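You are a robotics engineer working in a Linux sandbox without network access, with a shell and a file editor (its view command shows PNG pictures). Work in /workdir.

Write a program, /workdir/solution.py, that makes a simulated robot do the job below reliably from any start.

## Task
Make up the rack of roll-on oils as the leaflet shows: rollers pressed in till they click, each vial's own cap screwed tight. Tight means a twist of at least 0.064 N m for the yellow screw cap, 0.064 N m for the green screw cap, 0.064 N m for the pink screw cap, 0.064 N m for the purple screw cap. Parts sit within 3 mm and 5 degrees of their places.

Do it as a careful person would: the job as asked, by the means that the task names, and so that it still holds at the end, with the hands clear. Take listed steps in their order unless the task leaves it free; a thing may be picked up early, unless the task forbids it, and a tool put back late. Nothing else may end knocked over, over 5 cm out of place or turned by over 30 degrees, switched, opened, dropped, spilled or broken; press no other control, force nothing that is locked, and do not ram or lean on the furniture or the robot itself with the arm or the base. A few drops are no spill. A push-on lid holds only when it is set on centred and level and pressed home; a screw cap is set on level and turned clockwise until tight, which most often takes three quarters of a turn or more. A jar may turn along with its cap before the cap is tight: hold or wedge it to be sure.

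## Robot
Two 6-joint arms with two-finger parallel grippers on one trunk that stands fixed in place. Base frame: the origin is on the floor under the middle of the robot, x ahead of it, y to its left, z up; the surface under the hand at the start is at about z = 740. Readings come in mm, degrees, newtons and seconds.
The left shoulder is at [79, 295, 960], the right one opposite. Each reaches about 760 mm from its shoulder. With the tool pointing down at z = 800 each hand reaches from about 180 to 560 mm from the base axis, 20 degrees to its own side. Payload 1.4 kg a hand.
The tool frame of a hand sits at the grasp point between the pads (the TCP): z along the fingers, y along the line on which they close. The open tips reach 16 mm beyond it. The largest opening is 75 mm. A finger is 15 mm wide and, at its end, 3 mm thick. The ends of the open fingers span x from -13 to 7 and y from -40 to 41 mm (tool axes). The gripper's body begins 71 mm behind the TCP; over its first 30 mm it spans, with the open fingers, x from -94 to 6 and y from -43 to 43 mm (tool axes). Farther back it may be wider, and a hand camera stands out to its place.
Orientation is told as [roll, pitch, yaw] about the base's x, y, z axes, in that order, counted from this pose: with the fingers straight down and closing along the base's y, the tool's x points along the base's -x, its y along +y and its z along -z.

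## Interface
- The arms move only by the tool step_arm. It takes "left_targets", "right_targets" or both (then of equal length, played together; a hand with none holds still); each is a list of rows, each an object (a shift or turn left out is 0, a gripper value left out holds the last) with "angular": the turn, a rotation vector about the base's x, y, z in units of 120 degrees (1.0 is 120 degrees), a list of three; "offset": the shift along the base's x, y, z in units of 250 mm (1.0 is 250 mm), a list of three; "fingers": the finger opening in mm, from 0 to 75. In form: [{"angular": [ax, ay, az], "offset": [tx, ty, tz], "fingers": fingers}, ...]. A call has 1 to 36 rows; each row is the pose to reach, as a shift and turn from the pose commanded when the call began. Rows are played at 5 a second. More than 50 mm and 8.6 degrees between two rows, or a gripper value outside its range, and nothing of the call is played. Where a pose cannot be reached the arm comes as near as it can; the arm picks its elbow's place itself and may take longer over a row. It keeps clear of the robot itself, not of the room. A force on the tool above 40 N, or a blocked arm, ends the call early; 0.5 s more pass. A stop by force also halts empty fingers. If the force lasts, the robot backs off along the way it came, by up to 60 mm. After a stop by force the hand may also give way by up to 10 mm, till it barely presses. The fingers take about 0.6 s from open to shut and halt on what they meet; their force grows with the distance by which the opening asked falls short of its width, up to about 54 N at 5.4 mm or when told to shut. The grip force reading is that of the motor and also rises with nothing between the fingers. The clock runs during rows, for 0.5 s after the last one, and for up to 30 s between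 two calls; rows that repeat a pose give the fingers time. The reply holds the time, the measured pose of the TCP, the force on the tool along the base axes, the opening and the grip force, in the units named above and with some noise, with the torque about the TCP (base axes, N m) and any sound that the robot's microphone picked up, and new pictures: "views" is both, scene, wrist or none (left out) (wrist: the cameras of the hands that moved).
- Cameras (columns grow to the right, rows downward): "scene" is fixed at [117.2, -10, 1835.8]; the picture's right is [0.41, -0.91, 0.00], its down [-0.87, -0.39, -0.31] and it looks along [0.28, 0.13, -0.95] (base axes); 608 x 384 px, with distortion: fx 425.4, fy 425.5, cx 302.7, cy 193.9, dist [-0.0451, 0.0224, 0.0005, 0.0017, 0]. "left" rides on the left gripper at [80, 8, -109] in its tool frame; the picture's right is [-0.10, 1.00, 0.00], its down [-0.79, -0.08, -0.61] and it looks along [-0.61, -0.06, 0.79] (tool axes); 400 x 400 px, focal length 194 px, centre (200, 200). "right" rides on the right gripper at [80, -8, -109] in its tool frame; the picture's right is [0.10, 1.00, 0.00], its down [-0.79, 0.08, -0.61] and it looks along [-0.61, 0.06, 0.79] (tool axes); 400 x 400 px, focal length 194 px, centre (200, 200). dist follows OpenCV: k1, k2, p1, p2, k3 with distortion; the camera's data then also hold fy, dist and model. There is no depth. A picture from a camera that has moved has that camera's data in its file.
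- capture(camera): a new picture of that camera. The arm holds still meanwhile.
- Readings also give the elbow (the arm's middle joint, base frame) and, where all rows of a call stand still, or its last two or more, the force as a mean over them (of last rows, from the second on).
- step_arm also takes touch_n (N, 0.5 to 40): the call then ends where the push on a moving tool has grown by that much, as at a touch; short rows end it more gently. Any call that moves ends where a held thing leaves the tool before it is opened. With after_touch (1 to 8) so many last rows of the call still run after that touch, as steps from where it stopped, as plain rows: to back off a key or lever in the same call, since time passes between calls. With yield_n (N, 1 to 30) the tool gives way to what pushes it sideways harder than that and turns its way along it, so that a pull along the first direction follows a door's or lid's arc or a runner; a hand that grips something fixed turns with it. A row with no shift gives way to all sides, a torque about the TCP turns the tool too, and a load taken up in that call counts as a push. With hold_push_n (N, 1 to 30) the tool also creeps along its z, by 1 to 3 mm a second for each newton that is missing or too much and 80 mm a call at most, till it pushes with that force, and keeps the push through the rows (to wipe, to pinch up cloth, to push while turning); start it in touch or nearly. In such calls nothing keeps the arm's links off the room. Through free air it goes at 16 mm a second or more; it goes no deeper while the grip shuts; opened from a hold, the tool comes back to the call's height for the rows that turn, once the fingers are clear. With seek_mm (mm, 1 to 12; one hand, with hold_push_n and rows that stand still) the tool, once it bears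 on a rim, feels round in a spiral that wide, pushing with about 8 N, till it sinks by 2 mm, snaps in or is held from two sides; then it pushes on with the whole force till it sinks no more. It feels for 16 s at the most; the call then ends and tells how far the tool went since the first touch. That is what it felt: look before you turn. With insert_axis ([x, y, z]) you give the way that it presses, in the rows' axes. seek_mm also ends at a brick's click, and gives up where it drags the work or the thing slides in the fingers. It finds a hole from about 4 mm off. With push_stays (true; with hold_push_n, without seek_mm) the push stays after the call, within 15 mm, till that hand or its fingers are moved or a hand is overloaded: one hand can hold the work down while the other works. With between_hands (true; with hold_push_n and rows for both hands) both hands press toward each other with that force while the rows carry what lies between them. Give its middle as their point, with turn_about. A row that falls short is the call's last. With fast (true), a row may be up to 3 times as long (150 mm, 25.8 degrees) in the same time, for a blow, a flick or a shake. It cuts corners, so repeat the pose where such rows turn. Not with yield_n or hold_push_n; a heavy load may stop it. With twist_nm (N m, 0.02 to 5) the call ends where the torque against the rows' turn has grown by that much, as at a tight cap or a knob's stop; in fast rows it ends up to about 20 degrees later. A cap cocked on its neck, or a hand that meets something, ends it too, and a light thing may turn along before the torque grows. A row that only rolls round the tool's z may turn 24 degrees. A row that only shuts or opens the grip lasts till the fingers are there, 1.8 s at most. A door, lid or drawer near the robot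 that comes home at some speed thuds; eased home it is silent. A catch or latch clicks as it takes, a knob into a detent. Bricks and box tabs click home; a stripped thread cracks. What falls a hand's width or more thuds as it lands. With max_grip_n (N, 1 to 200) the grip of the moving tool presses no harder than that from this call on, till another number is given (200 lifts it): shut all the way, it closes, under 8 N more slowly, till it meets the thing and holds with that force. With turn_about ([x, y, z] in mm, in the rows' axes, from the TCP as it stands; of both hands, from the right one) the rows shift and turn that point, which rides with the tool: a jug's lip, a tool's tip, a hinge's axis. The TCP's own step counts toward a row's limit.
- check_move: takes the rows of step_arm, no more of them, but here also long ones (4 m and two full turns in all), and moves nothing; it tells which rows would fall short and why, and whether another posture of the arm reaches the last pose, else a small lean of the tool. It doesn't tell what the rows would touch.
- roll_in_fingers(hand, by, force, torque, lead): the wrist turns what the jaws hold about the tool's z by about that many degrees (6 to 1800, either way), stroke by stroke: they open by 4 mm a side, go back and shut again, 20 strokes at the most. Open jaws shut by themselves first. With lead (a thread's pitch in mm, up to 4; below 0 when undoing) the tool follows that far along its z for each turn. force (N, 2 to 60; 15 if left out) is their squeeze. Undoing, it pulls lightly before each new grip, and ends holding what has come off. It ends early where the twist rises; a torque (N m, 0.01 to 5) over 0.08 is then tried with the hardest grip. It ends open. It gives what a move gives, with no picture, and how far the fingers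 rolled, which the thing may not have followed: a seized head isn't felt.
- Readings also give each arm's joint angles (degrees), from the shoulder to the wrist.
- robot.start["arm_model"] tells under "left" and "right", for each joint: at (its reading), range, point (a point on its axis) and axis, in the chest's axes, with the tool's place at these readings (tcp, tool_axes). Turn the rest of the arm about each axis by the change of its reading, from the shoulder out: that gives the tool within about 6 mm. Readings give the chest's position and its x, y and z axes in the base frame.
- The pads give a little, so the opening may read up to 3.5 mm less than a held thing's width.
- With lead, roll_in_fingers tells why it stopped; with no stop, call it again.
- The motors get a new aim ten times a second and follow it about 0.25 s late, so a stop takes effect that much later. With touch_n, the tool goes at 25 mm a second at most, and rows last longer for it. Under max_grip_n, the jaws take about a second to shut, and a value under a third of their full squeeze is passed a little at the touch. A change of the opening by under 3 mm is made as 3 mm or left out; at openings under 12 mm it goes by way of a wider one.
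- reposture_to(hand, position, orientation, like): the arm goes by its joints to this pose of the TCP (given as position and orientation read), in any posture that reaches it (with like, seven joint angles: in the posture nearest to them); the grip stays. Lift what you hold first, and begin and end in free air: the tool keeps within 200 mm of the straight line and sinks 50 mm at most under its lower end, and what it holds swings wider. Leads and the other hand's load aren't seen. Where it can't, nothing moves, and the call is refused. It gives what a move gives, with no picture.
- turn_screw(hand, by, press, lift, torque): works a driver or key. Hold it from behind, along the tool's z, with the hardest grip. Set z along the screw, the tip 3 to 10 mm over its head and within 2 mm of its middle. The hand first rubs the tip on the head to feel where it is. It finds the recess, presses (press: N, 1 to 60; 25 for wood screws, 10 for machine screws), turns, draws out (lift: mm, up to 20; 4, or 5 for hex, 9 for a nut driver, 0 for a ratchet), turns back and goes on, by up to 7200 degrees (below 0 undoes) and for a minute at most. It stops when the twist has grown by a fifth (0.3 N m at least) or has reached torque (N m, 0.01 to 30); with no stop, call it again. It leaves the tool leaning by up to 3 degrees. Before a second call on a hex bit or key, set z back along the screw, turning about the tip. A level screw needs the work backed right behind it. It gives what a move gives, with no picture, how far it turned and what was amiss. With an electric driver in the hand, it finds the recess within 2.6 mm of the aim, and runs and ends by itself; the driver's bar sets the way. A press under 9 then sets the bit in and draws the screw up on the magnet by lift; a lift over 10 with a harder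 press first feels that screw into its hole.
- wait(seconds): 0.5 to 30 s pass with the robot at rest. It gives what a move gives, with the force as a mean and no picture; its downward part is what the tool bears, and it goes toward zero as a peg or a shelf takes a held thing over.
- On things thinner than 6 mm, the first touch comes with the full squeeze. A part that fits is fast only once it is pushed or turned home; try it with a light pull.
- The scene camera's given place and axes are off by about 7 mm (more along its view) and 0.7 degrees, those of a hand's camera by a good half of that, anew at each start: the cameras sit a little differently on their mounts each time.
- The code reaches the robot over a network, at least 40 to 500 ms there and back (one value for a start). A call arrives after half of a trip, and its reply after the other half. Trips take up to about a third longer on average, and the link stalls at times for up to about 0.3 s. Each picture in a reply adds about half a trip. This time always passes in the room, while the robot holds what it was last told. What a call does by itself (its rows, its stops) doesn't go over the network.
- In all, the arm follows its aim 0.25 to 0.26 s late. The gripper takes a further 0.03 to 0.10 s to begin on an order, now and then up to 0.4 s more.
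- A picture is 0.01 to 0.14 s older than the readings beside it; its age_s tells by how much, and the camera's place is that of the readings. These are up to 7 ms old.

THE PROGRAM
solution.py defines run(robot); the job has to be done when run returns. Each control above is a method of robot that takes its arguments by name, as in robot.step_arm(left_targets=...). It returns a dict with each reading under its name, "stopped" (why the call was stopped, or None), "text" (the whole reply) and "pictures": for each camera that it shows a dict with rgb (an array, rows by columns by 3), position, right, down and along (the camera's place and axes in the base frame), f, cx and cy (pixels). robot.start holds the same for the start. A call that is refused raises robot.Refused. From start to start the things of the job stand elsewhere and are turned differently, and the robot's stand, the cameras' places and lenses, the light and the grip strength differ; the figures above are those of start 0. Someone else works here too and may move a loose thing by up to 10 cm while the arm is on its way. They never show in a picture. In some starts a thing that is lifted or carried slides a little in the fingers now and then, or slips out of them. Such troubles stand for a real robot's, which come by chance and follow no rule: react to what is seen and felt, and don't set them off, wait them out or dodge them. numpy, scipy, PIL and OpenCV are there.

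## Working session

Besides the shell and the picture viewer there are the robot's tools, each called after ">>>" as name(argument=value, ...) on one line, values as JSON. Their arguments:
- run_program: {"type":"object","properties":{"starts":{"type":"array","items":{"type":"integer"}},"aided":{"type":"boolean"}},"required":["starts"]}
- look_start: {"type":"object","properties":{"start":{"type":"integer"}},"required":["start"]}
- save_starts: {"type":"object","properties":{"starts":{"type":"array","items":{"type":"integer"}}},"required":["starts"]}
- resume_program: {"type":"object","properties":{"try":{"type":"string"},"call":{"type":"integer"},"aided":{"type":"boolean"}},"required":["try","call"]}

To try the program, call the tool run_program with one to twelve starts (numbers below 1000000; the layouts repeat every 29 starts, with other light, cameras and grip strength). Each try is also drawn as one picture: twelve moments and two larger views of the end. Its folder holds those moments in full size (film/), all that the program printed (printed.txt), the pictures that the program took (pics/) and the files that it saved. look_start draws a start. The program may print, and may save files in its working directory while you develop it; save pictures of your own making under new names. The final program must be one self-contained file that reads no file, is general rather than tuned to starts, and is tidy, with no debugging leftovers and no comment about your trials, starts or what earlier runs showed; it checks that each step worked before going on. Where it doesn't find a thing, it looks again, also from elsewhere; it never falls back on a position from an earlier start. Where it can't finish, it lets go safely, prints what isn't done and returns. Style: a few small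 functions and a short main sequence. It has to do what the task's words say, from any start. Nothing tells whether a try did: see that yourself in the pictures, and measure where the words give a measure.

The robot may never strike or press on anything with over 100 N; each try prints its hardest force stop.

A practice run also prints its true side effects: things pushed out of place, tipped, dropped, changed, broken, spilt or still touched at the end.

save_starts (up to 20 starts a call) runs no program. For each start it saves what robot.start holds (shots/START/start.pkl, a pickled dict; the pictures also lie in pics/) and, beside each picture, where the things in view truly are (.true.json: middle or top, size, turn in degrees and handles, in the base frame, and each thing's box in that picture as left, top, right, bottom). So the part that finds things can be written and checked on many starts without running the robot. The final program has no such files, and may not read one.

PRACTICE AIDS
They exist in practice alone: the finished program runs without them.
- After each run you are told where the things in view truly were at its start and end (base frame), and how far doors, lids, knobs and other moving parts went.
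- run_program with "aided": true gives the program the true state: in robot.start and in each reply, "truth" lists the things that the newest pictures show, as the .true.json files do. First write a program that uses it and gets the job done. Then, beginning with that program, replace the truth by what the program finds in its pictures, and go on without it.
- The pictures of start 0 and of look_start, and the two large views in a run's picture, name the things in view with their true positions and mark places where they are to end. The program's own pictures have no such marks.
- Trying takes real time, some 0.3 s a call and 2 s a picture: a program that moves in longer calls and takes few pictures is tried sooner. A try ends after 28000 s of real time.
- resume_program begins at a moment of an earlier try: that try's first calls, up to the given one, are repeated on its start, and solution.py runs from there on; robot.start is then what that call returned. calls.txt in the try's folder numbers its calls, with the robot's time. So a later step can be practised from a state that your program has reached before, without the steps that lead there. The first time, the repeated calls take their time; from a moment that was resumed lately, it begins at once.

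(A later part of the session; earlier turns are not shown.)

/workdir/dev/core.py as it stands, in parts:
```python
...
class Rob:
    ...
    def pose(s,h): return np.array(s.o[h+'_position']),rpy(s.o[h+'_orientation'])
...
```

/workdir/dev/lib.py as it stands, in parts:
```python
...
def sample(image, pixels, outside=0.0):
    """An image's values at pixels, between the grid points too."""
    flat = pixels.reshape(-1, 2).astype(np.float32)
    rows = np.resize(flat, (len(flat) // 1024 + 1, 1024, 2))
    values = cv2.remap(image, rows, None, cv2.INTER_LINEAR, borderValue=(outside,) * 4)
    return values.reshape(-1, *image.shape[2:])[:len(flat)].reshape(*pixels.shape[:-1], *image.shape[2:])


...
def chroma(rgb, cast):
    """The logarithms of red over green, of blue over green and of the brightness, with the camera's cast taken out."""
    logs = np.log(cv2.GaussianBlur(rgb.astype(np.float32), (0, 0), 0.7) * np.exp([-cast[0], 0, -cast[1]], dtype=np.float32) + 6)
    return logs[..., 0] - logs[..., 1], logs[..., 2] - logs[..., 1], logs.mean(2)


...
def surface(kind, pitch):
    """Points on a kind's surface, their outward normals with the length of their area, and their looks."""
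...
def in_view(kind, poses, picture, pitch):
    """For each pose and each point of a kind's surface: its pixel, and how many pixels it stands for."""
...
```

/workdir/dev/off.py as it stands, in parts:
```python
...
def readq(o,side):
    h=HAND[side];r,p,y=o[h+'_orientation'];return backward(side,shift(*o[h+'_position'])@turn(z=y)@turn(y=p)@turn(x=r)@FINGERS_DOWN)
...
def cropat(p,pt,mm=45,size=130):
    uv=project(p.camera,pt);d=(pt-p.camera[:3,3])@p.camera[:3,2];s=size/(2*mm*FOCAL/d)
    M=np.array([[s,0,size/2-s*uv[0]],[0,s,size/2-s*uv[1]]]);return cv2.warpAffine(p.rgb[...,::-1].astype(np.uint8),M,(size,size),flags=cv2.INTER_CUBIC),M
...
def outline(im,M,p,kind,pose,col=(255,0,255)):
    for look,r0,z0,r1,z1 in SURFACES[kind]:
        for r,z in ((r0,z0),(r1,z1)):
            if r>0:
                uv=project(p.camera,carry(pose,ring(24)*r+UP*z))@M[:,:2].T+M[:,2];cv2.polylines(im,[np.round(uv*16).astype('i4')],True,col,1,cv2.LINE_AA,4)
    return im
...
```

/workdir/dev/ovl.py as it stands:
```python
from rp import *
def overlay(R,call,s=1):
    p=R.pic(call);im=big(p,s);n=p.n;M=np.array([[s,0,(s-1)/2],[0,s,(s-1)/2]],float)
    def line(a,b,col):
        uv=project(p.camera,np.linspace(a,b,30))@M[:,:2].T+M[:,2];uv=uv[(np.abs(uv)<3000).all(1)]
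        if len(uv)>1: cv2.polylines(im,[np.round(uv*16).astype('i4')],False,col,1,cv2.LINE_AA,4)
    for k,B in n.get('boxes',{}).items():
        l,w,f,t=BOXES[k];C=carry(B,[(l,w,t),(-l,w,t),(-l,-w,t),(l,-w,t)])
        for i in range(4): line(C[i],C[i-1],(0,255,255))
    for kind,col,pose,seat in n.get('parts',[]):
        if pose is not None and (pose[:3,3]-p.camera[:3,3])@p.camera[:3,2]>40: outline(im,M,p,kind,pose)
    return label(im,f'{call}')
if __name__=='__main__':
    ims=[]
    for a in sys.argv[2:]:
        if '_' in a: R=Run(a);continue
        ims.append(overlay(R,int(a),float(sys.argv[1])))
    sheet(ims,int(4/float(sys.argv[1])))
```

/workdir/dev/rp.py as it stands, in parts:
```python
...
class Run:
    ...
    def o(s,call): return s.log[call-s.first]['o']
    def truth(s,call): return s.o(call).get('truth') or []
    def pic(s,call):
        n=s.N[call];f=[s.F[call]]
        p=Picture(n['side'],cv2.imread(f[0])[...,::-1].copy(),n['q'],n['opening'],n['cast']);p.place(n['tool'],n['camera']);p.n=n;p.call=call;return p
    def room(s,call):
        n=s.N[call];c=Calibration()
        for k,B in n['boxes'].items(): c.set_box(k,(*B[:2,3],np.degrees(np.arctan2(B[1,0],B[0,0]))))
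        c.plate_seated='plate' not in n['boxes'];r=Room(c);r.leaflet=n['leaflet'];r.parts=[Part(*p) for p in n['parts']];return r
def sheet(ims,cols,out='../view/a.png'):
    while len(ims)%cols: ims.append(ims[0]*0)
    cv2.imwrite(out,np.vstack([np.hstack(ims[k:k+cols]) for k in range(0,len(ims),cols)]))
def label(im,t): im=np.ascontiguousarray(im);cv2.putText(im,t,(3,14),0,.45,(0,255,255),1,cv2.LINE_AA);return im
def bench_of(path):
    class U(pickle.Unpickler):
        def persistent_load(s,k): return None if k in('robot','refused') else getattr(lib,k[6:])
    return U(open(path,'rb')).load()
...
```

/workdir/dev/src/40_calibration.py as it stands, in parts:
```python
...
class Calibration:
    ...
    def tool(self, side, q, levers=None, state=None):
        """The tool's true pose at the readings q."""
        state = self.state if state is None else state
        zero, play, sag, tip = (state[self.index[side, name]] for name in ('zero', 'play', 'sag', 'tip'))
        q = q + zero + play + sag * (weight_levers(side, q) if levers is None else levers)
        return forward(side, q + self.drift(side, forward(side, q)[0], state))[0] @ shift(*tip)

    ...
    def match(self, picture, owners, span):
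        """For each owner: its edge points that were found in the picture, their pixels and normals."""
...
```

```bash
cd /workdir/dev; cat > t36.py <<'E'
from rp import *
R=Run('021_start22');last=None
for c in range(1,460):
    T=sorted(tuple(t['centre']) for t in R.truth(c) if 'insert' in t['name'])
    if len(T)==4 and T!=last: print(c,R.log[c]['name'],R.o(c).get('time_s'),T,R.o(c).get('right_position'));last=T
E
python3 t36.py; python3 ovl.py 2 021_start22 346 348 386 419
```

```text
1 reposture_to 1.5 [(591.0, -126.0, 760.0), (597.0, -52.0, 760.0), (611.0, 187.0, 760.0), (648.0, 107.0, 751.0)] [287.1, -418.8, 965.9]
347 step_arm 669.0 [(597.0, -52.0, 760.0), (605.0, -100.0, 760.0), (611.0, 187.0, 760.0), (648.0, 107.0, 751.0)] [595.3, -118.3, 820.3]
455 step_arm 897.0 [(597.0, -53.0, 761.0), (605.0, -100.0, 760.0), (611.0, 187.0, 760.0), (648.0, 107.0, 751.0)] [592.6, -44.7, 786.7]
456 step_arm 898.6 [(596.0, -54.0, 800.0), (605.0, -100.0, 760.0), (611.0, 187.0, 760.0), (648.0, 107.0, 751.0)] [591.4, -45.1, 826.8]
458 step_arm 902.1 [(331.0, 117.0, 803.0), (605.0, -100.0, 760.0), (611.0, 187.0, 760.0), (648.0, 107.0, 751.0)] [318.8, 130.5, 831.5]
459 step_arm 906.0 [(330.0, 118.0, 751.0), (605.0, -100.0, 760.0), (611.0, 187.0, 760.0), (648.0, 107.0, 751.0)] [318.7, 131.4, 779.6]
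```

View /workdir/view/a.png

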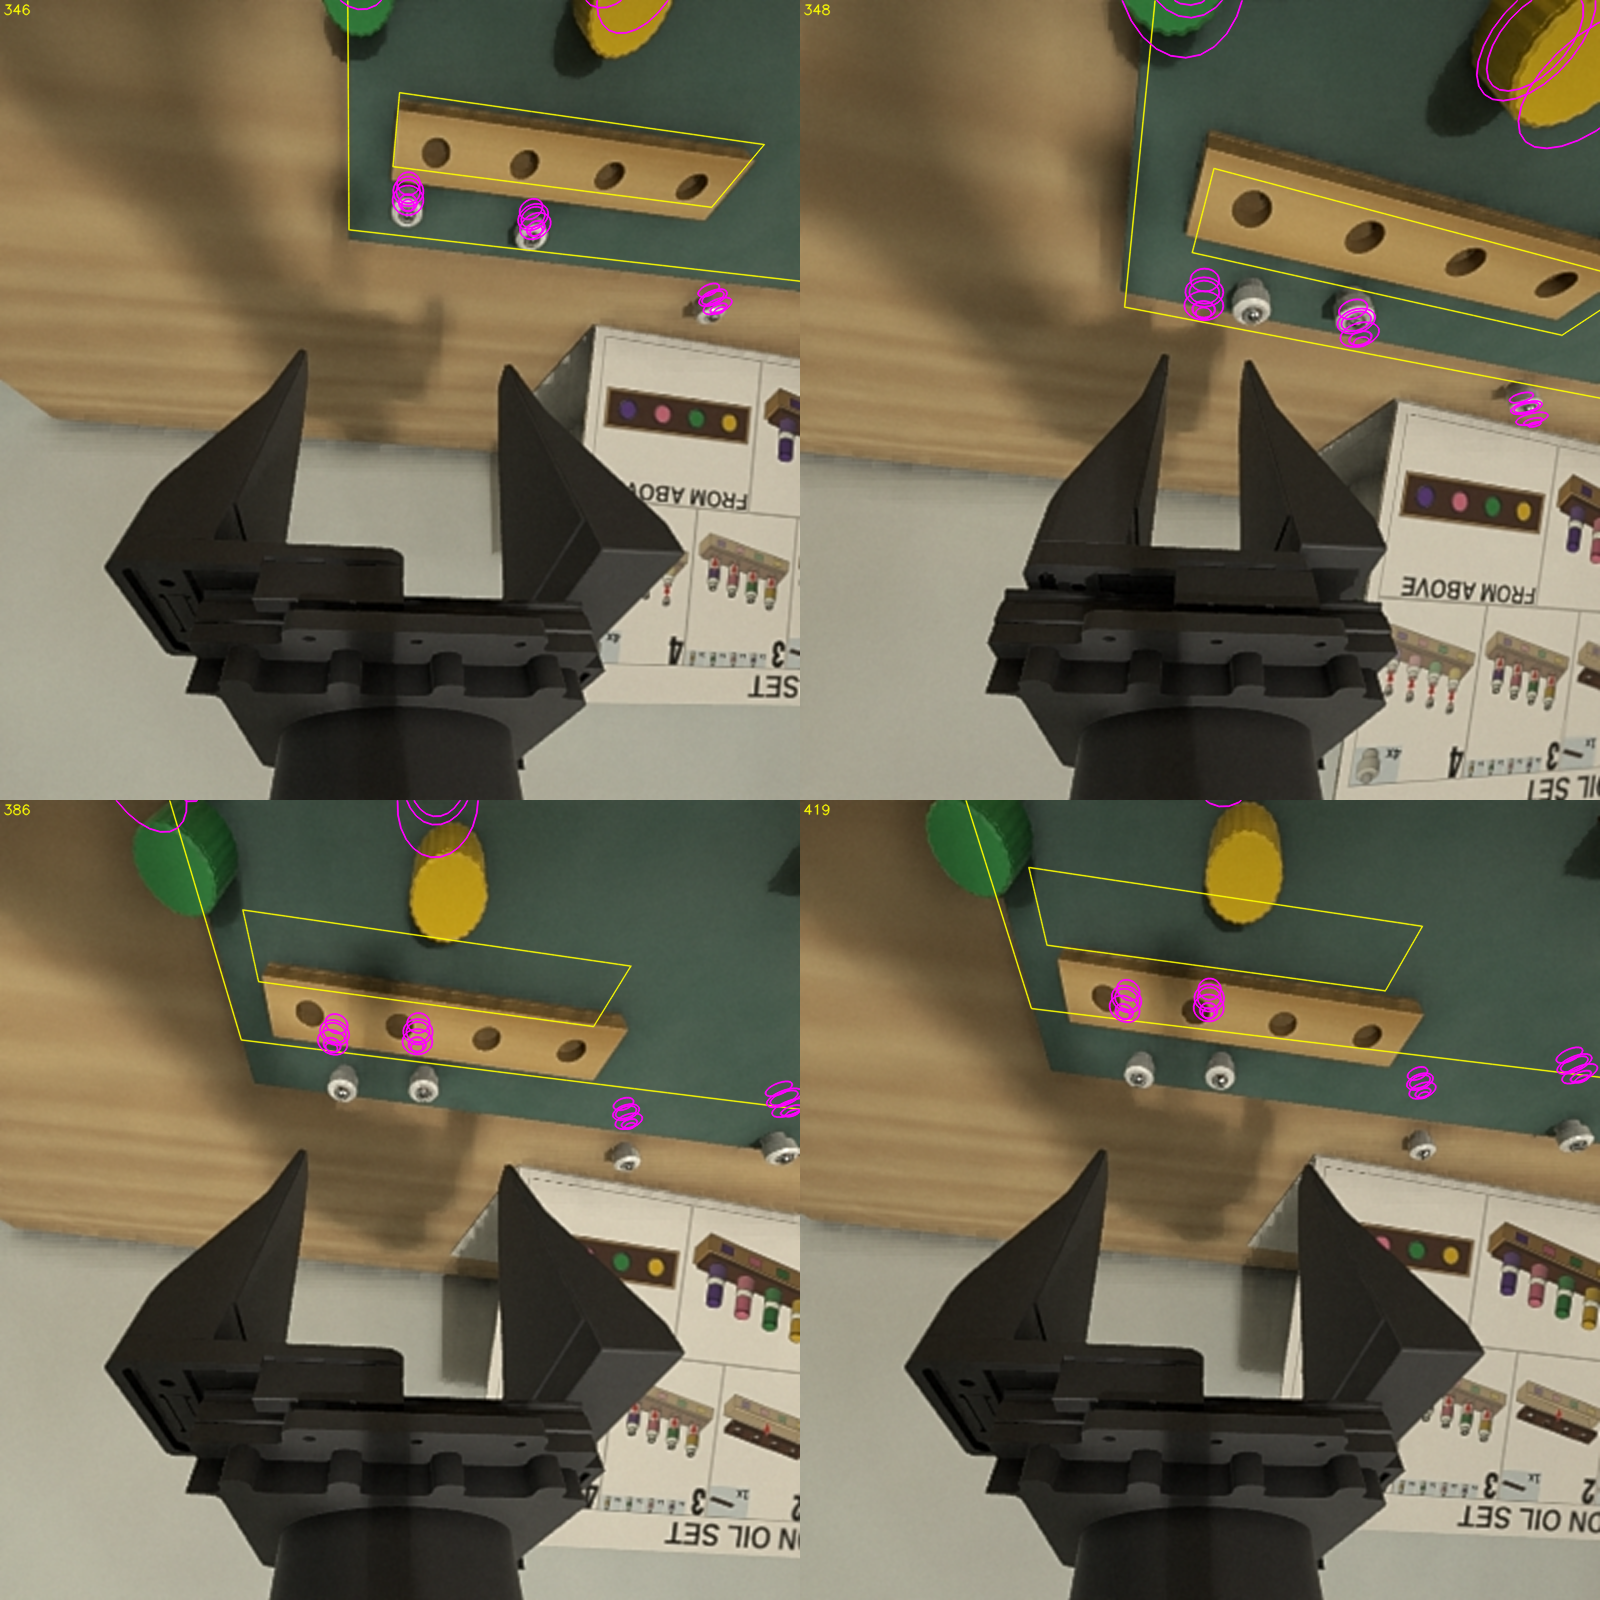

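```bash
cd /workdir/dev; cat > t36.py <<'E'
from rp import *
ims=[]
for name,calls in (('021_start22',(115,213,93,57)),('021_start0',(146,315)),('021_start28',())):
    R=Run(name)
    for c in calls:
        p=R.pic(c);room=R.room(c);v=min([q for q in room.parts if q.kind=='vial' and q.seat is None],key=lambda q:np.linalg.norm(q.middle-p.tool[:3,3]))
        im,M=cropat(p,v.middle,45,260);r,b,l=chroma(p.rgb,p.cast)
        ims+=[label(im.copy(),f'{c} {p.cast.round(2)}'),outline(cv2.warpAffine((np.dstack([p.layers['band'],p.layers['board'],p.layers['oil']])*255).astype('u1'),M,(260,260)),M,p,'vial',v.pose,(255,255,255)),
              cv2.warpAffine(np.dstack([128+200*b,128+0*b,128+200*r]).clip(0,255).astype('u1'),M,(260,260))]
        px,w=(e[0] for e in in_view('vial',v.pose[None],p,1.5));pts,nr,looks=surface('vial',1.5)
        for tag,sel in (('low',(looks=='oil')&(pts[:,2]<31)),('top',(looks=='oil')&(pts[:,2]>31)),('band',looks=='band')):
            s=sel&(w>0.05)
            if s.any(): print(c,tag,int(w[s].sum()),'red',np.percentile(sample(r,px[s]),[15,50,85]),'blue',np.percentile(sample(b,px[s]),[15,50,85]),'light',np.percentile(sample(l,px[s]),[15,50,85]),'layer %.2f'%np.average(sample(p.layers['band' if tag=='band' else 'oil'],px[s]),weights=w[s]))
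sheet(ims,6)
E
python3 t36.py
```

```text
115 low 121 red [0.02 0.05 0.07] blue [-0.25 -0.21 -0.16] light [4.74 4.79 4.86] layer 0.08
115 top 377 red [-0.    0.03  0.06] blue [-0.41 -0.29 -0.19] light [4.53 4.64 4.84] layer 0.64
115 band 186 red [-0.    0.05  0.15] blue [-0.2  -0.16  0.22] light [4.15 4.43 4.62] layer 0.27
213 low 150 red [0.03 0.06 0.08] blue [-0.26 -0.22 -0.16] light [4.71 4.76 4.82] layer 0.07
213 top 538 red [-0.    0.03  0.05] blue [-0.4  -0.27 -0.18] light [4.48 4.54 4.78] layer 0.61
213 band 255 red [-0.02  0.05  0.22] blue [-0.19 -0.13  0.35] light [4.17 4.42 4.58] layer 0.37
93 low 244 red [-0.05 -0.01  0.02] blue [-0.28 -0.21 -0.13] light [4.5  4.55 4.63] layer 0.51
93 top 373 red [0.   0.06 0.09] blue [-0.52 -0.37 -0.22] light [4.6  4.64 4.77] layer 0.70
93 band 316 red [0.03 0.21 0.49] blue [-0.18 -0.09  0.12] light [4.4  4.48 4.67] layer 0.63
57 low 253 red [-0.06 -0.02  0.03] blue [-0.4  -0.22 -0.17] light [4.42 4.47 4.54] layer 0.49
57 top 518 red [-0.02  0.04  0.07] blue [-0.5  -0.35 -0.2 ] light [4.47 4.56 4.67] layer 0.74
57 band 375 red [0.09 0.15 0.17] blue [-1.7  -1.39 -0.76] light [3.95 4.09 4.32] layer 0.94
146 low 135 red [-0.04 -0.01  0.04] blue [-0.4  -0.25 -0.19] light [4.6  4.66 4.77] layer 0.66
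146 top 397 red [-0.    0.04  0.08] blue [-0.54 -0.38 -0.24] light [4.67 4.72 4.83] layer 0.89
146 band 206 red [0.01 0.12 0.16] blue [-1.37 -0.78 -0.25] light [4.31 4.47 4.64] layer 0.67
315 low 205 red [-0.01  0.01  0.03] blue [-0.21 -0.17 -0.1 ] light [4.98 5.02 5.13] layer 0.14
315 top 957 red [0.02 0.09 0.13] blue [-0.52 -0.3  -0.15] light [4.71 4.81 5.02] layer 0.45
315 band 404 red [0.07 0.23 0.33] blue [-0.05  0.39  0.64] light [4.14 4.43 4.86] layer 0.86
```

View /workdir/view/a.png

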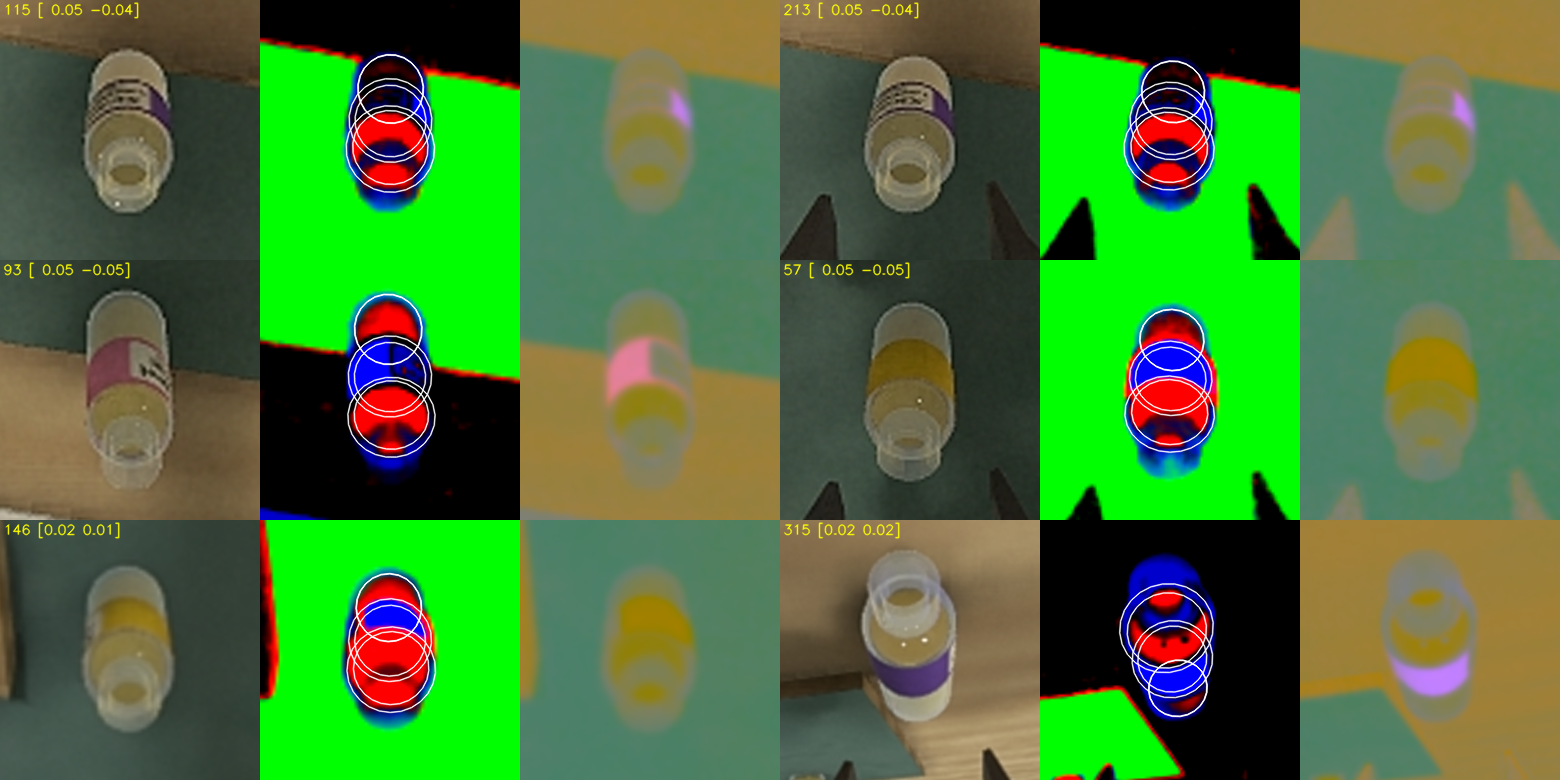

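```bash
cd /workdir/runs; for r in 021_start28 021_start22 021_start0; do echo $r; grep "stroke" $r/trace.txt | sed 's/stroke //' | cut -c1-150; done | head -70; grep -h "seated" 021_start*/trace.txt | cut -c12-140; grep -h "  load\|pick open" 021_start28/trace.txt | cut -c1-120
```

```text
021_start28
 374   855   left lean 0 180 17 lag [0.15, 0.37, 0.34] T [0.02, 0.01, 0.0] F [15.4, 15.3, 15.8] o 25.2
 383   885   left lean 0 180 17 lag [0.54, 0.59, 0.15] T [0.03, 0.0, 0.05] F [15.5, 16.0, 16.6] o 25.2
 392   914   left lean 0 180 17 lag [0.25, 0.27, 0.64] T [0.02, 0.01, 0.03] F [15.7, 16.8, 16.0] o 25.2
 401   943   left lean 0 180 28 lag [0.74, 0.99, 0.95] T [0.07, 0.12, 0.13] F [25.9, 26.9, 26.9] o 25.2
 435  1034   left lean 5 186 17 lag [0.15, 0.1, 0.44] T [-0.01, 0.02, 0.01] F [14.1, 18.2, 16.6] o 24.7
 444  1063   left lean 5 186 17 lag [-0.03, 0.35, 0.45] T [-0.01, 0.03, 0.05] F [15.2, 16.3, 16.1] o 24.7
 453  1093   left lean 5 186 28 lag [0.07, 0.51, 0.81] T [0.0, 0.03, 0.03] F [26.2, 27.4, 26.2] o 25.2
 462  1122   left lean 5 186 28 lag [1.27, 0.82, 0.72] T [0.09, 0.01, 0.06] F [26.5, 27.4, 27.2] o 25.2
 496  1212   left lean 10 150 17 lag [0.14, 0.32, 0.22] T [-0.01, 0.03, 0.03] F [16.0, 16.3, 17.1] o 25.0
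 505  1240   left lean 10 150 17 lag [0.02, 0.17, 0.39] T [0.0, 0.05, 0.05] F [17.1, 16.6, 16.9] o 25.2
 514  1267   left lean 10 150 17 lag [-0.11, 0.23, 0.23] T [0.0, 0.09, 0.03] F [16.3, 15.7, 15.8] o 25.2
 523  1294   left lean 10 150 28 lag [0.11, 0.76, 0.84] T [0.02, 0.05, 0.05] F [26.5, 25.4, 27.1] o 25.2
 532  1321   left lean 10 150 28 lag [1.12, 1.2, 0.85] T [0.12, 0.13, 0.04] F [28.0, 26.2, 27.2] o 25.0
 565  1404   right lean 5 186 17 lag [0.54, 0.23, 0.27] T [0.03, -0.04, 0.01] F [15.9, 15.8, 16.7] o 24.7
 574  1433   right lean 5 186 17 lag [0.53, 0.3, 0.03] T [-0.01, 0.02, 0.02] F [15.0, 15.8, 16.4] o 25.0
 583  1462   right lean 5 186 28 lag [0.23, 0.5, 0.89] T [0.0, -0.01, 0.01] F [25.7, 25.8, 28.1] o 25.2
 592  1492   right lean 5 186 28 lag [1.04, 1.12, 0.82] T [0.08, 0.04, 0.09] F [26.0, 26.1, 26.5] o 25.2
021_start22
1138  2322   left lean 0 180 17 lag [0.34, 0.46, 0.18] T [0.04, 0.01, 0.04] F [14.9, 15.2, 15.6] o 25.2
1147  2349   left lean 0 180 17 lag [0.34, 0.56, 0.19] T [0.02, 0.05, 0.04] F [16.2, 14.9, 14.1] o 25.2
1156  2377   left lean 0 180 17 lag [0.24, 0.66, 0.5] T [0.01, 0.02, 0.1] F [15.7, 14.7, 16.5] o 25.2
1165  2404   left lean 0 180 28 lag [1.24, 1.26, 1.08] T [0.05, 0.11, 0.07] F [23.0, 25.4, 22.8] o 25.2
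1231  2568   left lean 0 186 17 lag [0.47, 0.48, 0.52] T [-0.01, 0.04, 0.07] F [14.9, 15.6, 15.0] o 25.2
1240  2596   left lean 0 186 17 lag [0.27, 0.58, 0.42] T [0.01, 0.0, -0.01] F [14.9, 14.9, 15.5] o 24.8
1249  2624   left lean 0 186 28 lag [0.67, 0.48, 1.22] T [0.01, 0.05, 0.08] F [24.7, 25.8, 23.3] o 24.6
1258  2652   left lean 0 186 28 lag [1.16, 1.08, 1.44] T [0.08, 0.07, 0.06] F [24.2, 25.5, 25.8] o 24.6
021_start0
  seated yellow vial [455. 259. 792.] T0 | true T0 err [ 1.  -0.9 -0. ] q 0.36 a 1269 [68.  0.  0.  0.]
  seated green vial [454. 203. 792.] T0 | true T0 err [ 1.1 -1.6  0. ] q 0.43 a 1305 [ 0. 85.  0.  0.]
  seated purple vial [452.  90. 792.] T0 | true T0 err [ 2.2 -0.6  0. ] q 0.27 a 1305 [ 0.  0.  2. 83.]
  seated roller [455. 259. 832.] T0 | true T0 err [ 0.6 -1.6  0. ] q 1.30 a 371 
  seated yellow vial [438. 265. 792.] T0 | true T0 err [ 0.6 -1.1  0. ] q 0.51 a 1183 [89.  0.  0.  0.]
  seated green vial [438. 210. 792.] T0 | true T0 err [1.5 0.  0. ] q 0.36 a 1167 [ 0. 56.  0.  0.]
  seated pink vial [437. 154. 792.] T0 | true T0 err [ 1.4 -0.3  0. ] q 0.12 a 1610 [ 0.  0. 52.  0.]
  seated roller [440. 266. 832.] T0 | true T0 err [ 2.2 -0.8  0. ] q 1.24 a 296 
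  seated roller [441. 212. 832.] T0 | true T0 err [  2.2 -56.6   0. ] q -0.85 a 374 
  seated roller [440. 212. 832.] T0 | true T0 err [  1.6 -56.1   0. ] q -0.90 a 279 
  seated roller [440. 212. 832.] T0 | true T0 err [  1.4 -56.6   0. ] q -0.92 a 348 
  seated roller [440. 212. 832.] T0 | true T0 err [  1.6 -56.3   0. ] q -0.90 a 286 
  seated roller [440. 211. 832.] T0 | true T0 err [  1.6 -57.3   0. ] q -0.92 a 352 
  seated roller [440. 212. 832.] T0 | true T0 err [  1.5 -57.4   0. ] q -0.91 a 286 
  seated roller [440. 211. 832.] T0 | true T0 err [  1.4 -58.1   0. ] q -0.92 a 349 
  seated roller [440. 158. 832.] T0 | true T0 err [ 1.8  1.1 -2. ] q 1.20 a 405 
  seated roller [440. 157. 832.] T0 | true T0 err [ 1.8  0.7 -2. ] q 1.15 a 281 
  seated roller [440. 157. 832.] T0 | true T0 err [ 1.7  0.6 -2. ] q 1.02 a 343 
  seated yellow cap [441. 269. 837.] T0 | true T0 err [1.5 0.4 0. ] q 1.06 a 907 
  seated yellow cap [442. 268. 837.] T0 | true T0 err [ 2.  -0.3  0. ] q 0.85 a 1140 
  seated yellow cap [442. 268. 837.] T0 | true T0 err [ 2.6 -1.2  4. ] q 0.48 a 979 
  seated pink cap [440. 157. 837.] T0 | true T0 err [ 1.1  0.5 -0. ] q 1.18 a 919 
  seated pink cap [440. 155. 837.] T0 | true T0 err [ 1.1 -1.2 -0. ] q 0.84 a 1150 
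  seated pink cap [440. 156. 837.] T0 | true T0 err [2.3 1.  4. ] q 1.04 a 957 
  seated yellow vial [454. 113. 792.] T0 | true T0 err [ 0.3 -0.1 -0. ] q -0.03 a 1271 [6. 0. 0. 0.]
  seated green vial [454.  57. 792.] T0 | true T0 err [-0.8  0.2  0. ] q 0.15 a 1263 [ 0. 15.  0.  0.]
  seated pink vial [453.   2. 792.] T0 | true T0 err [ 0.1 -1.1 -0. ] q 0.06 a 1581 [ 0.  0. 37.  0.]
  seated purple vial [453. -55. 792.] T0 | true T0 err [ 0.3  0.4 -0. ] q 0.18 a 1385 [ 0.  0.  1. 53.]
  seated roller [454. 113. 832.] T0 | true T0 err [-0.4  0.3  0. ] q 1.34 a 393 
  seated roller [454.  58. 832.] T0 | true T0 err [-0.5 -0.4 -0. ] q 1.32 a 464 
  seated roller [454.   1. 832.] T0 | true T0 err [ 0.6 -0.7  0. ] q 1.25 a 463 
  seated roller [454. -54. 832.] T0 | true T0 err [-0.1  0.2  0. ] q 1.30 a 359 
  seated yellow cap [454. 114. 837.] T0 | true T0 err [-1.5  1.4  0. ] q 1.30 a 947 
  seated yellow cap [455. 114. 837.] T0 | true T0 err [-1.2  0.5  0. ] q 1.07 a 1207 
  seated yellow cap [456. 114. 837.] T0 | true T0 err [-2.3 -0.5  4. ] q 0.46 a 1012 
  seated green cap [455.  58. 837.] T0 | true T0 err [-0.5 -0.7 -0. ] q 1.42 a 1007 
  seated green cap [455.  57. 837.] T0 | true T0 err [-0.9 -2.   0. ] q 0.50 a 1233 
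  seated green cap [456.  57. 837.] T0 | true T0 err [-2.9 -0.6  4. ] q 0.52 a 1132 
  seated pink cap [455.   2. 837.] T0 | true T0 err [-1.1 -0.6  0. ] q 1.46 a 1045 
  seated pink cap [455.   2. 837.] T0 | true T0 err [-1.6 -0.4  0. ] q 0.61 a 1306 
  seated pink cap [456.   2. 837.] T0 | true T0 err [-2.5  0.6  4. ] q 1.02 a 1164 
  seated purple cap [454. -54. 837.] T0 | true T0 err [-1.9 -0.2  0. ] q 1.40 a 1108 
  seated purple cap [455. -55. 837.] T0 | true T0 err [-1.  -0.9  0. ] q 1.14 a 1328 
  seated purple cap [455. -55. 837.] T0 | true T0 err [ 0.2 -2.1  4. ] q 0.95 a 1182 
  45   102   pick opening 24.4 true-est in tool [0.8 1.3 0.1] T2/2 sight [0. 0.]
  49   107   load 24.4 true-est in tool [ 0.3  1.6 -0.5] T0/0 sight [0. 0.]
  62   138   pick opening 28.1 true-est in tool [-0.1  0.7  0.5] T1/1 sight [ 0.6 -4.5]
  66   142   load 28.1 true-est in tool [-0.6  1.7 -0.5] T0/0 sight [ 0.8 -3.8]
  81   176   pick opening 26.8 true-est in tool [-0.8  0.8  0.3] T1/1 sight [-0.4 -0.8]
  85   182   load 26.8 true-est in tool [-0.1  1.2  0.3] T0/0 sight [-0.6 -0.8]
 100   214   pick opening 28.1 true-est in tool [-0.3  0.  -0.1] T2/1 sight [-1.   2.2]
 104   220   load 28.1 true-est in tool [-0.5  0.2 -0.9] T1/0 sight [-1.   2.2]
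 119   253   pick opening 26.8 true-est in tool [-1.   0.5  0.2] T1/1 sight [-0.8  1.5]
 123   260   load 26.8 true-est in tool [6.6 0.8 3.2] T1/1 sight [-0.8  1.5]
 138   291   pick opening 15.6 true-est in tool [ 0.8 -0.7 -1.1] T1/1 sight [  3.4 -12. ]
 142   297   load 15.6 true-est in tool [ 1.6  0.2 -0.4] T1/0 sight [ 2.4 -6.8]
 161   342   pick opening 15.3 true-est in tool [-0.3  1.  -0.2] T1/1 sight [  2.  -34.5]
 165   347   load 15.3 true-est in tool [-2.   0.5  1.1] T1/1 sight [  0.8 -14.2]
 189   403   pick opening 15.3 true-est in tool [ 5.1 -0.1 -2.8] T1/1 sight [  4.  -10.5]
 193   408   load 15.6 true-est in tool [ 3.7  0.4 -2. ] T1/0 sight [ 4.  -0.8]
 221   481   pick opening 15.3 true-est in tool [-2.5 -0.8  0.1] T0/1 sight [-2.6 13.5]
 235   519   pick opening 15.3 true-est in tool [-0.1  0.5 -0.3] T0/0 sight [  1.8 -14.2]
 239   524   load 15.3 true-est in tool [-1.   0.6  0.7] T0/0 sight [0.  1.5]
 257   563   pick opening 25.5 true-est in tool [0.3 0.4 0.8] T1/1 sight [ 3.8 35.2]
 305   664   pick opening 25.7 true-est in tool [ 0.2 -1.6  0.1] T88/90 sight [3.  0.8]
 321   712   pick opening 25.5 true-est in tool [-1.  -1.1 -0.2] T180/180 sight [-0.2  0. ]
 341   775   pick opening 25.7 true-est in tool [ 0.6 -0.5 -0.2] T89/90 sight [0.2 1.5]
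 354   805   pick opening 25.2 true-est in tool [-0.6  1.  -0.4] T0/0 sight [  2.  -16.5]
 358   810   load 25.2 true-est in tool [-1.5  0.5  0.5] T1/1 sight [  1.6 -15. ]
 414   970   pick opening 25.7 true-est in tool [-0.3  0.  -0.5] T1/1 sight [ 0.8 -6. ]
 418   976   load 25.7 true-est in tool [-2.3  0.   0.5] T0/0 sight [-0.2 -1.5]
 475  1150   pick opening 25.5 true-est in tool [-0.5 -0.1  0.4] T1/1 sight [  2.4 -16.5]
 479  1156   load 25.5 true-est in tool [-1.1 -0.5  0.2] T1/0 sight [  2.4 -16.5]
 545  1348   pick opening 25.7 true-est in tool [ 0.2  0.2 -0.2] T1/0 sight [ 1. -9.]
 549  1353   load 25.7 true-est in tool [-1.3 -0.3  0.9] T0/0 sight [ 1.2 -6. ]
```

```bash
cd /workdir/dev; cat > t36.py <<'E'
from rp import *
import re
for name in ('021_start28','021_start22'):
    R=Run(name);c=bench_of(sorted(glob.glob(R.dir+'/cp_*cap*'))[0]).calibration
    for line in open(R.dir+'/trace.txt'):
        m=re.match(r'\s*(\d+)\s+\d+\s+stroke (\w+) lean (\d+) (\d+) (\d+)',line)
        if m:
            n=int(m[1]);side=1 if m[2]=='left' else -1
            z=np.array([c.tool(side,readq(R.o(k),side))[2,3] for k in range(n-6,n+1)]);print(n,m[2],m[4],m[5],z-z[1],sorted(t['centre'][2] for t in R.truth(n) if 'cap' in t['name'] and t['centre'][2]>820),R.o(n-2).get('heard'))
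E
python3 t36.py
```

```text
374 left 180 17 [ 2.5   0.   -0.32 -0.9  -1.58  0.97  0.76] [836.0] None
383 left 180 17 [ 2.4   0.   -0.07 -0.76 -1.38  0.88  0.57] [834.0] None
392 left 180 17 [ 2.42  0.   -0.21 -0.57 -1.46  0.6  -0.31] [833.0] None
401 left 180 28 [5.22 0.   1.49 0.54 0.03 4.95 3.73] [833.0] None
435 left 186 17 [ 2.34  0.   -0.38 -0.93 -1.45  0.74  1.12] [833.0, 836.0] None
444 left 186 17 [ 2.62  0.   -0.38 -0.44 -1.4   0.95  1.02] [833.0, 834.0] None
453 left 186 28 [ 5.52  0.    0.61 -0.52 -1.21  3.74  3.53] [833.0, 833.0] None
462 left 186 28 [5.73 0.   1.31 0.51 0.02 5.36 3.51] [833.0, 833.0] None
496 left 150 17 [ 2.67  0.   -0.41 -0.94 -0.8   1.44 -0.05] [833.0, 833.0, 836.0] None
505 left 150 17 [ 2.57  0.   -0.42 -0.58 -1.1   1.96  1.53] [833.0, 833.0, 835.0] None
514 left 150 17 [ 2.59  0.   -0.3  -0.6  -0.83  1.73  1.4 ] [833.0, 833.0, 834.0] None
523 left 150 28 [ 5.85  0.   -0.18 -0.64 -0.54  5.08  5.35] [833.0, 833.0, 833.0] None
532 left 150 28 [ 5.64  0.    0.2   0.15 -0.04  5.28  5.46] [833.0, 833.0, 833.0] None
565 right 186 17 [ 2.36  0.   -0.39 -0.88 -1.5   1.23 -0.04] [833.0, 833.0, 833.0, 836.0] None
574 right 186 17 [ 2.65  0.   -0.49 -0.67 -1.44  0.93  1.34] [833.0, 833.0, 833.0, 834.0] None
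583 right 186 28 [ 5.65  0.    0.89 -0.52 -1.29  4.16  4.05] [833.0, 833.0, 833.0, 833.0] None
592 right 186 28 [ 5.43  0.    1.54  0.18 -1.69  5.29  4.99] [833.0, 833.0, 833.0, 833.0] None
1138 left 180 17 [ 3.07  0.   -0.07 -0.63 -1.4   1.78  1.57] [836.0] None
1147 left 180 17 [ 3.05  0.   -0.75 -1.01 -1.3   1.87  1.75] [834.0] None
1156 left 180 17 [ 2.87  0.   -0.56 -0.93 -1.63  1.57  1.57] [833.0] None
1165 left 180 28 [ 6.16  0.    0.75  0.64 -0.35  5.46  5.55] [833.0] None
1231 left 186 17 [ 3.33  0.   -0.38 -0.94 -1.36  2.03  1.51] [833.0, 836.0] None
1240 left 186 17 [ 3.47  0.   -0.44 -0.83 -1.56  2.03  1.95] [833.0, 834.0] None
1249 left 186 28 [ 6.68  0.    0.78  0.06 -1.49  5.47  5.47] [833.0, 833.0] None
1258 left 186 28 [ 6.93  0.    1.1   0.9  -0.5   6.16  6.16] [833.0, 833.0] None
```

```bash
cd /workdir; ls dev dev/src; wc -l dev/src/*
```

```text
dev:
__pycache__
build.py
core.py
devhooks.py
errm.py
errm2.py
exp1.py
exp10.py
exp2.py
exp3.py
exp4.py
exp5.py
exp6.py
exp7.py
exp7b.py
exp8.py
exp9.py
exp9b.py
exp9c.py
fitpose.py
found.pkl
kin0.py
lg.py
lib.py
mech.py
mont.py
off.py
ov.py
ovl.py
poses.pkl
rp.py
sets.pkl
src
stretch.pkl
sub.py
summ.py
survey.pkl
t1.py
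t10.py
t11.py
t12.py
t13.py
t14.py
t15.py
t16.py
t17.py
t18.py
t19.py
t2.py
t20.py
t21.py
t22.py
t23.py
t24.py
t25.py
t26.py
t27.py
t28.py
t29.py
t3.py
t30.py
t31.py
t32.py
t33.py
t34.py
t35.py
t36.py
t37.py
t38.py
t39.py
t4.py
t40.py
t41.py
t5.py
t6.py
t7.py
t8.py
t9.py
trace.py

dev/src:
10_basics.py
20_arm_model.py
30_picture.py
40_calibration.py
50_arm.py
60_room.py
65_parts.py
68_plan.py
70_job.py
80_steps.py
   88 dev/src/10_basics.py
   79 dev/src/20_arm_model.py
  122 dev/src/30_picture.py
  327 dev/src/40_calibration.py
  126 dev/src/50_arm.py
  115 dev/src/60_room.py
  193 dev/src/65_parts.py
  158 dev/src/68_plan.py
  267 dev/src/70_job.py
  165 dev/src/80_steps.py
 1640 total
```

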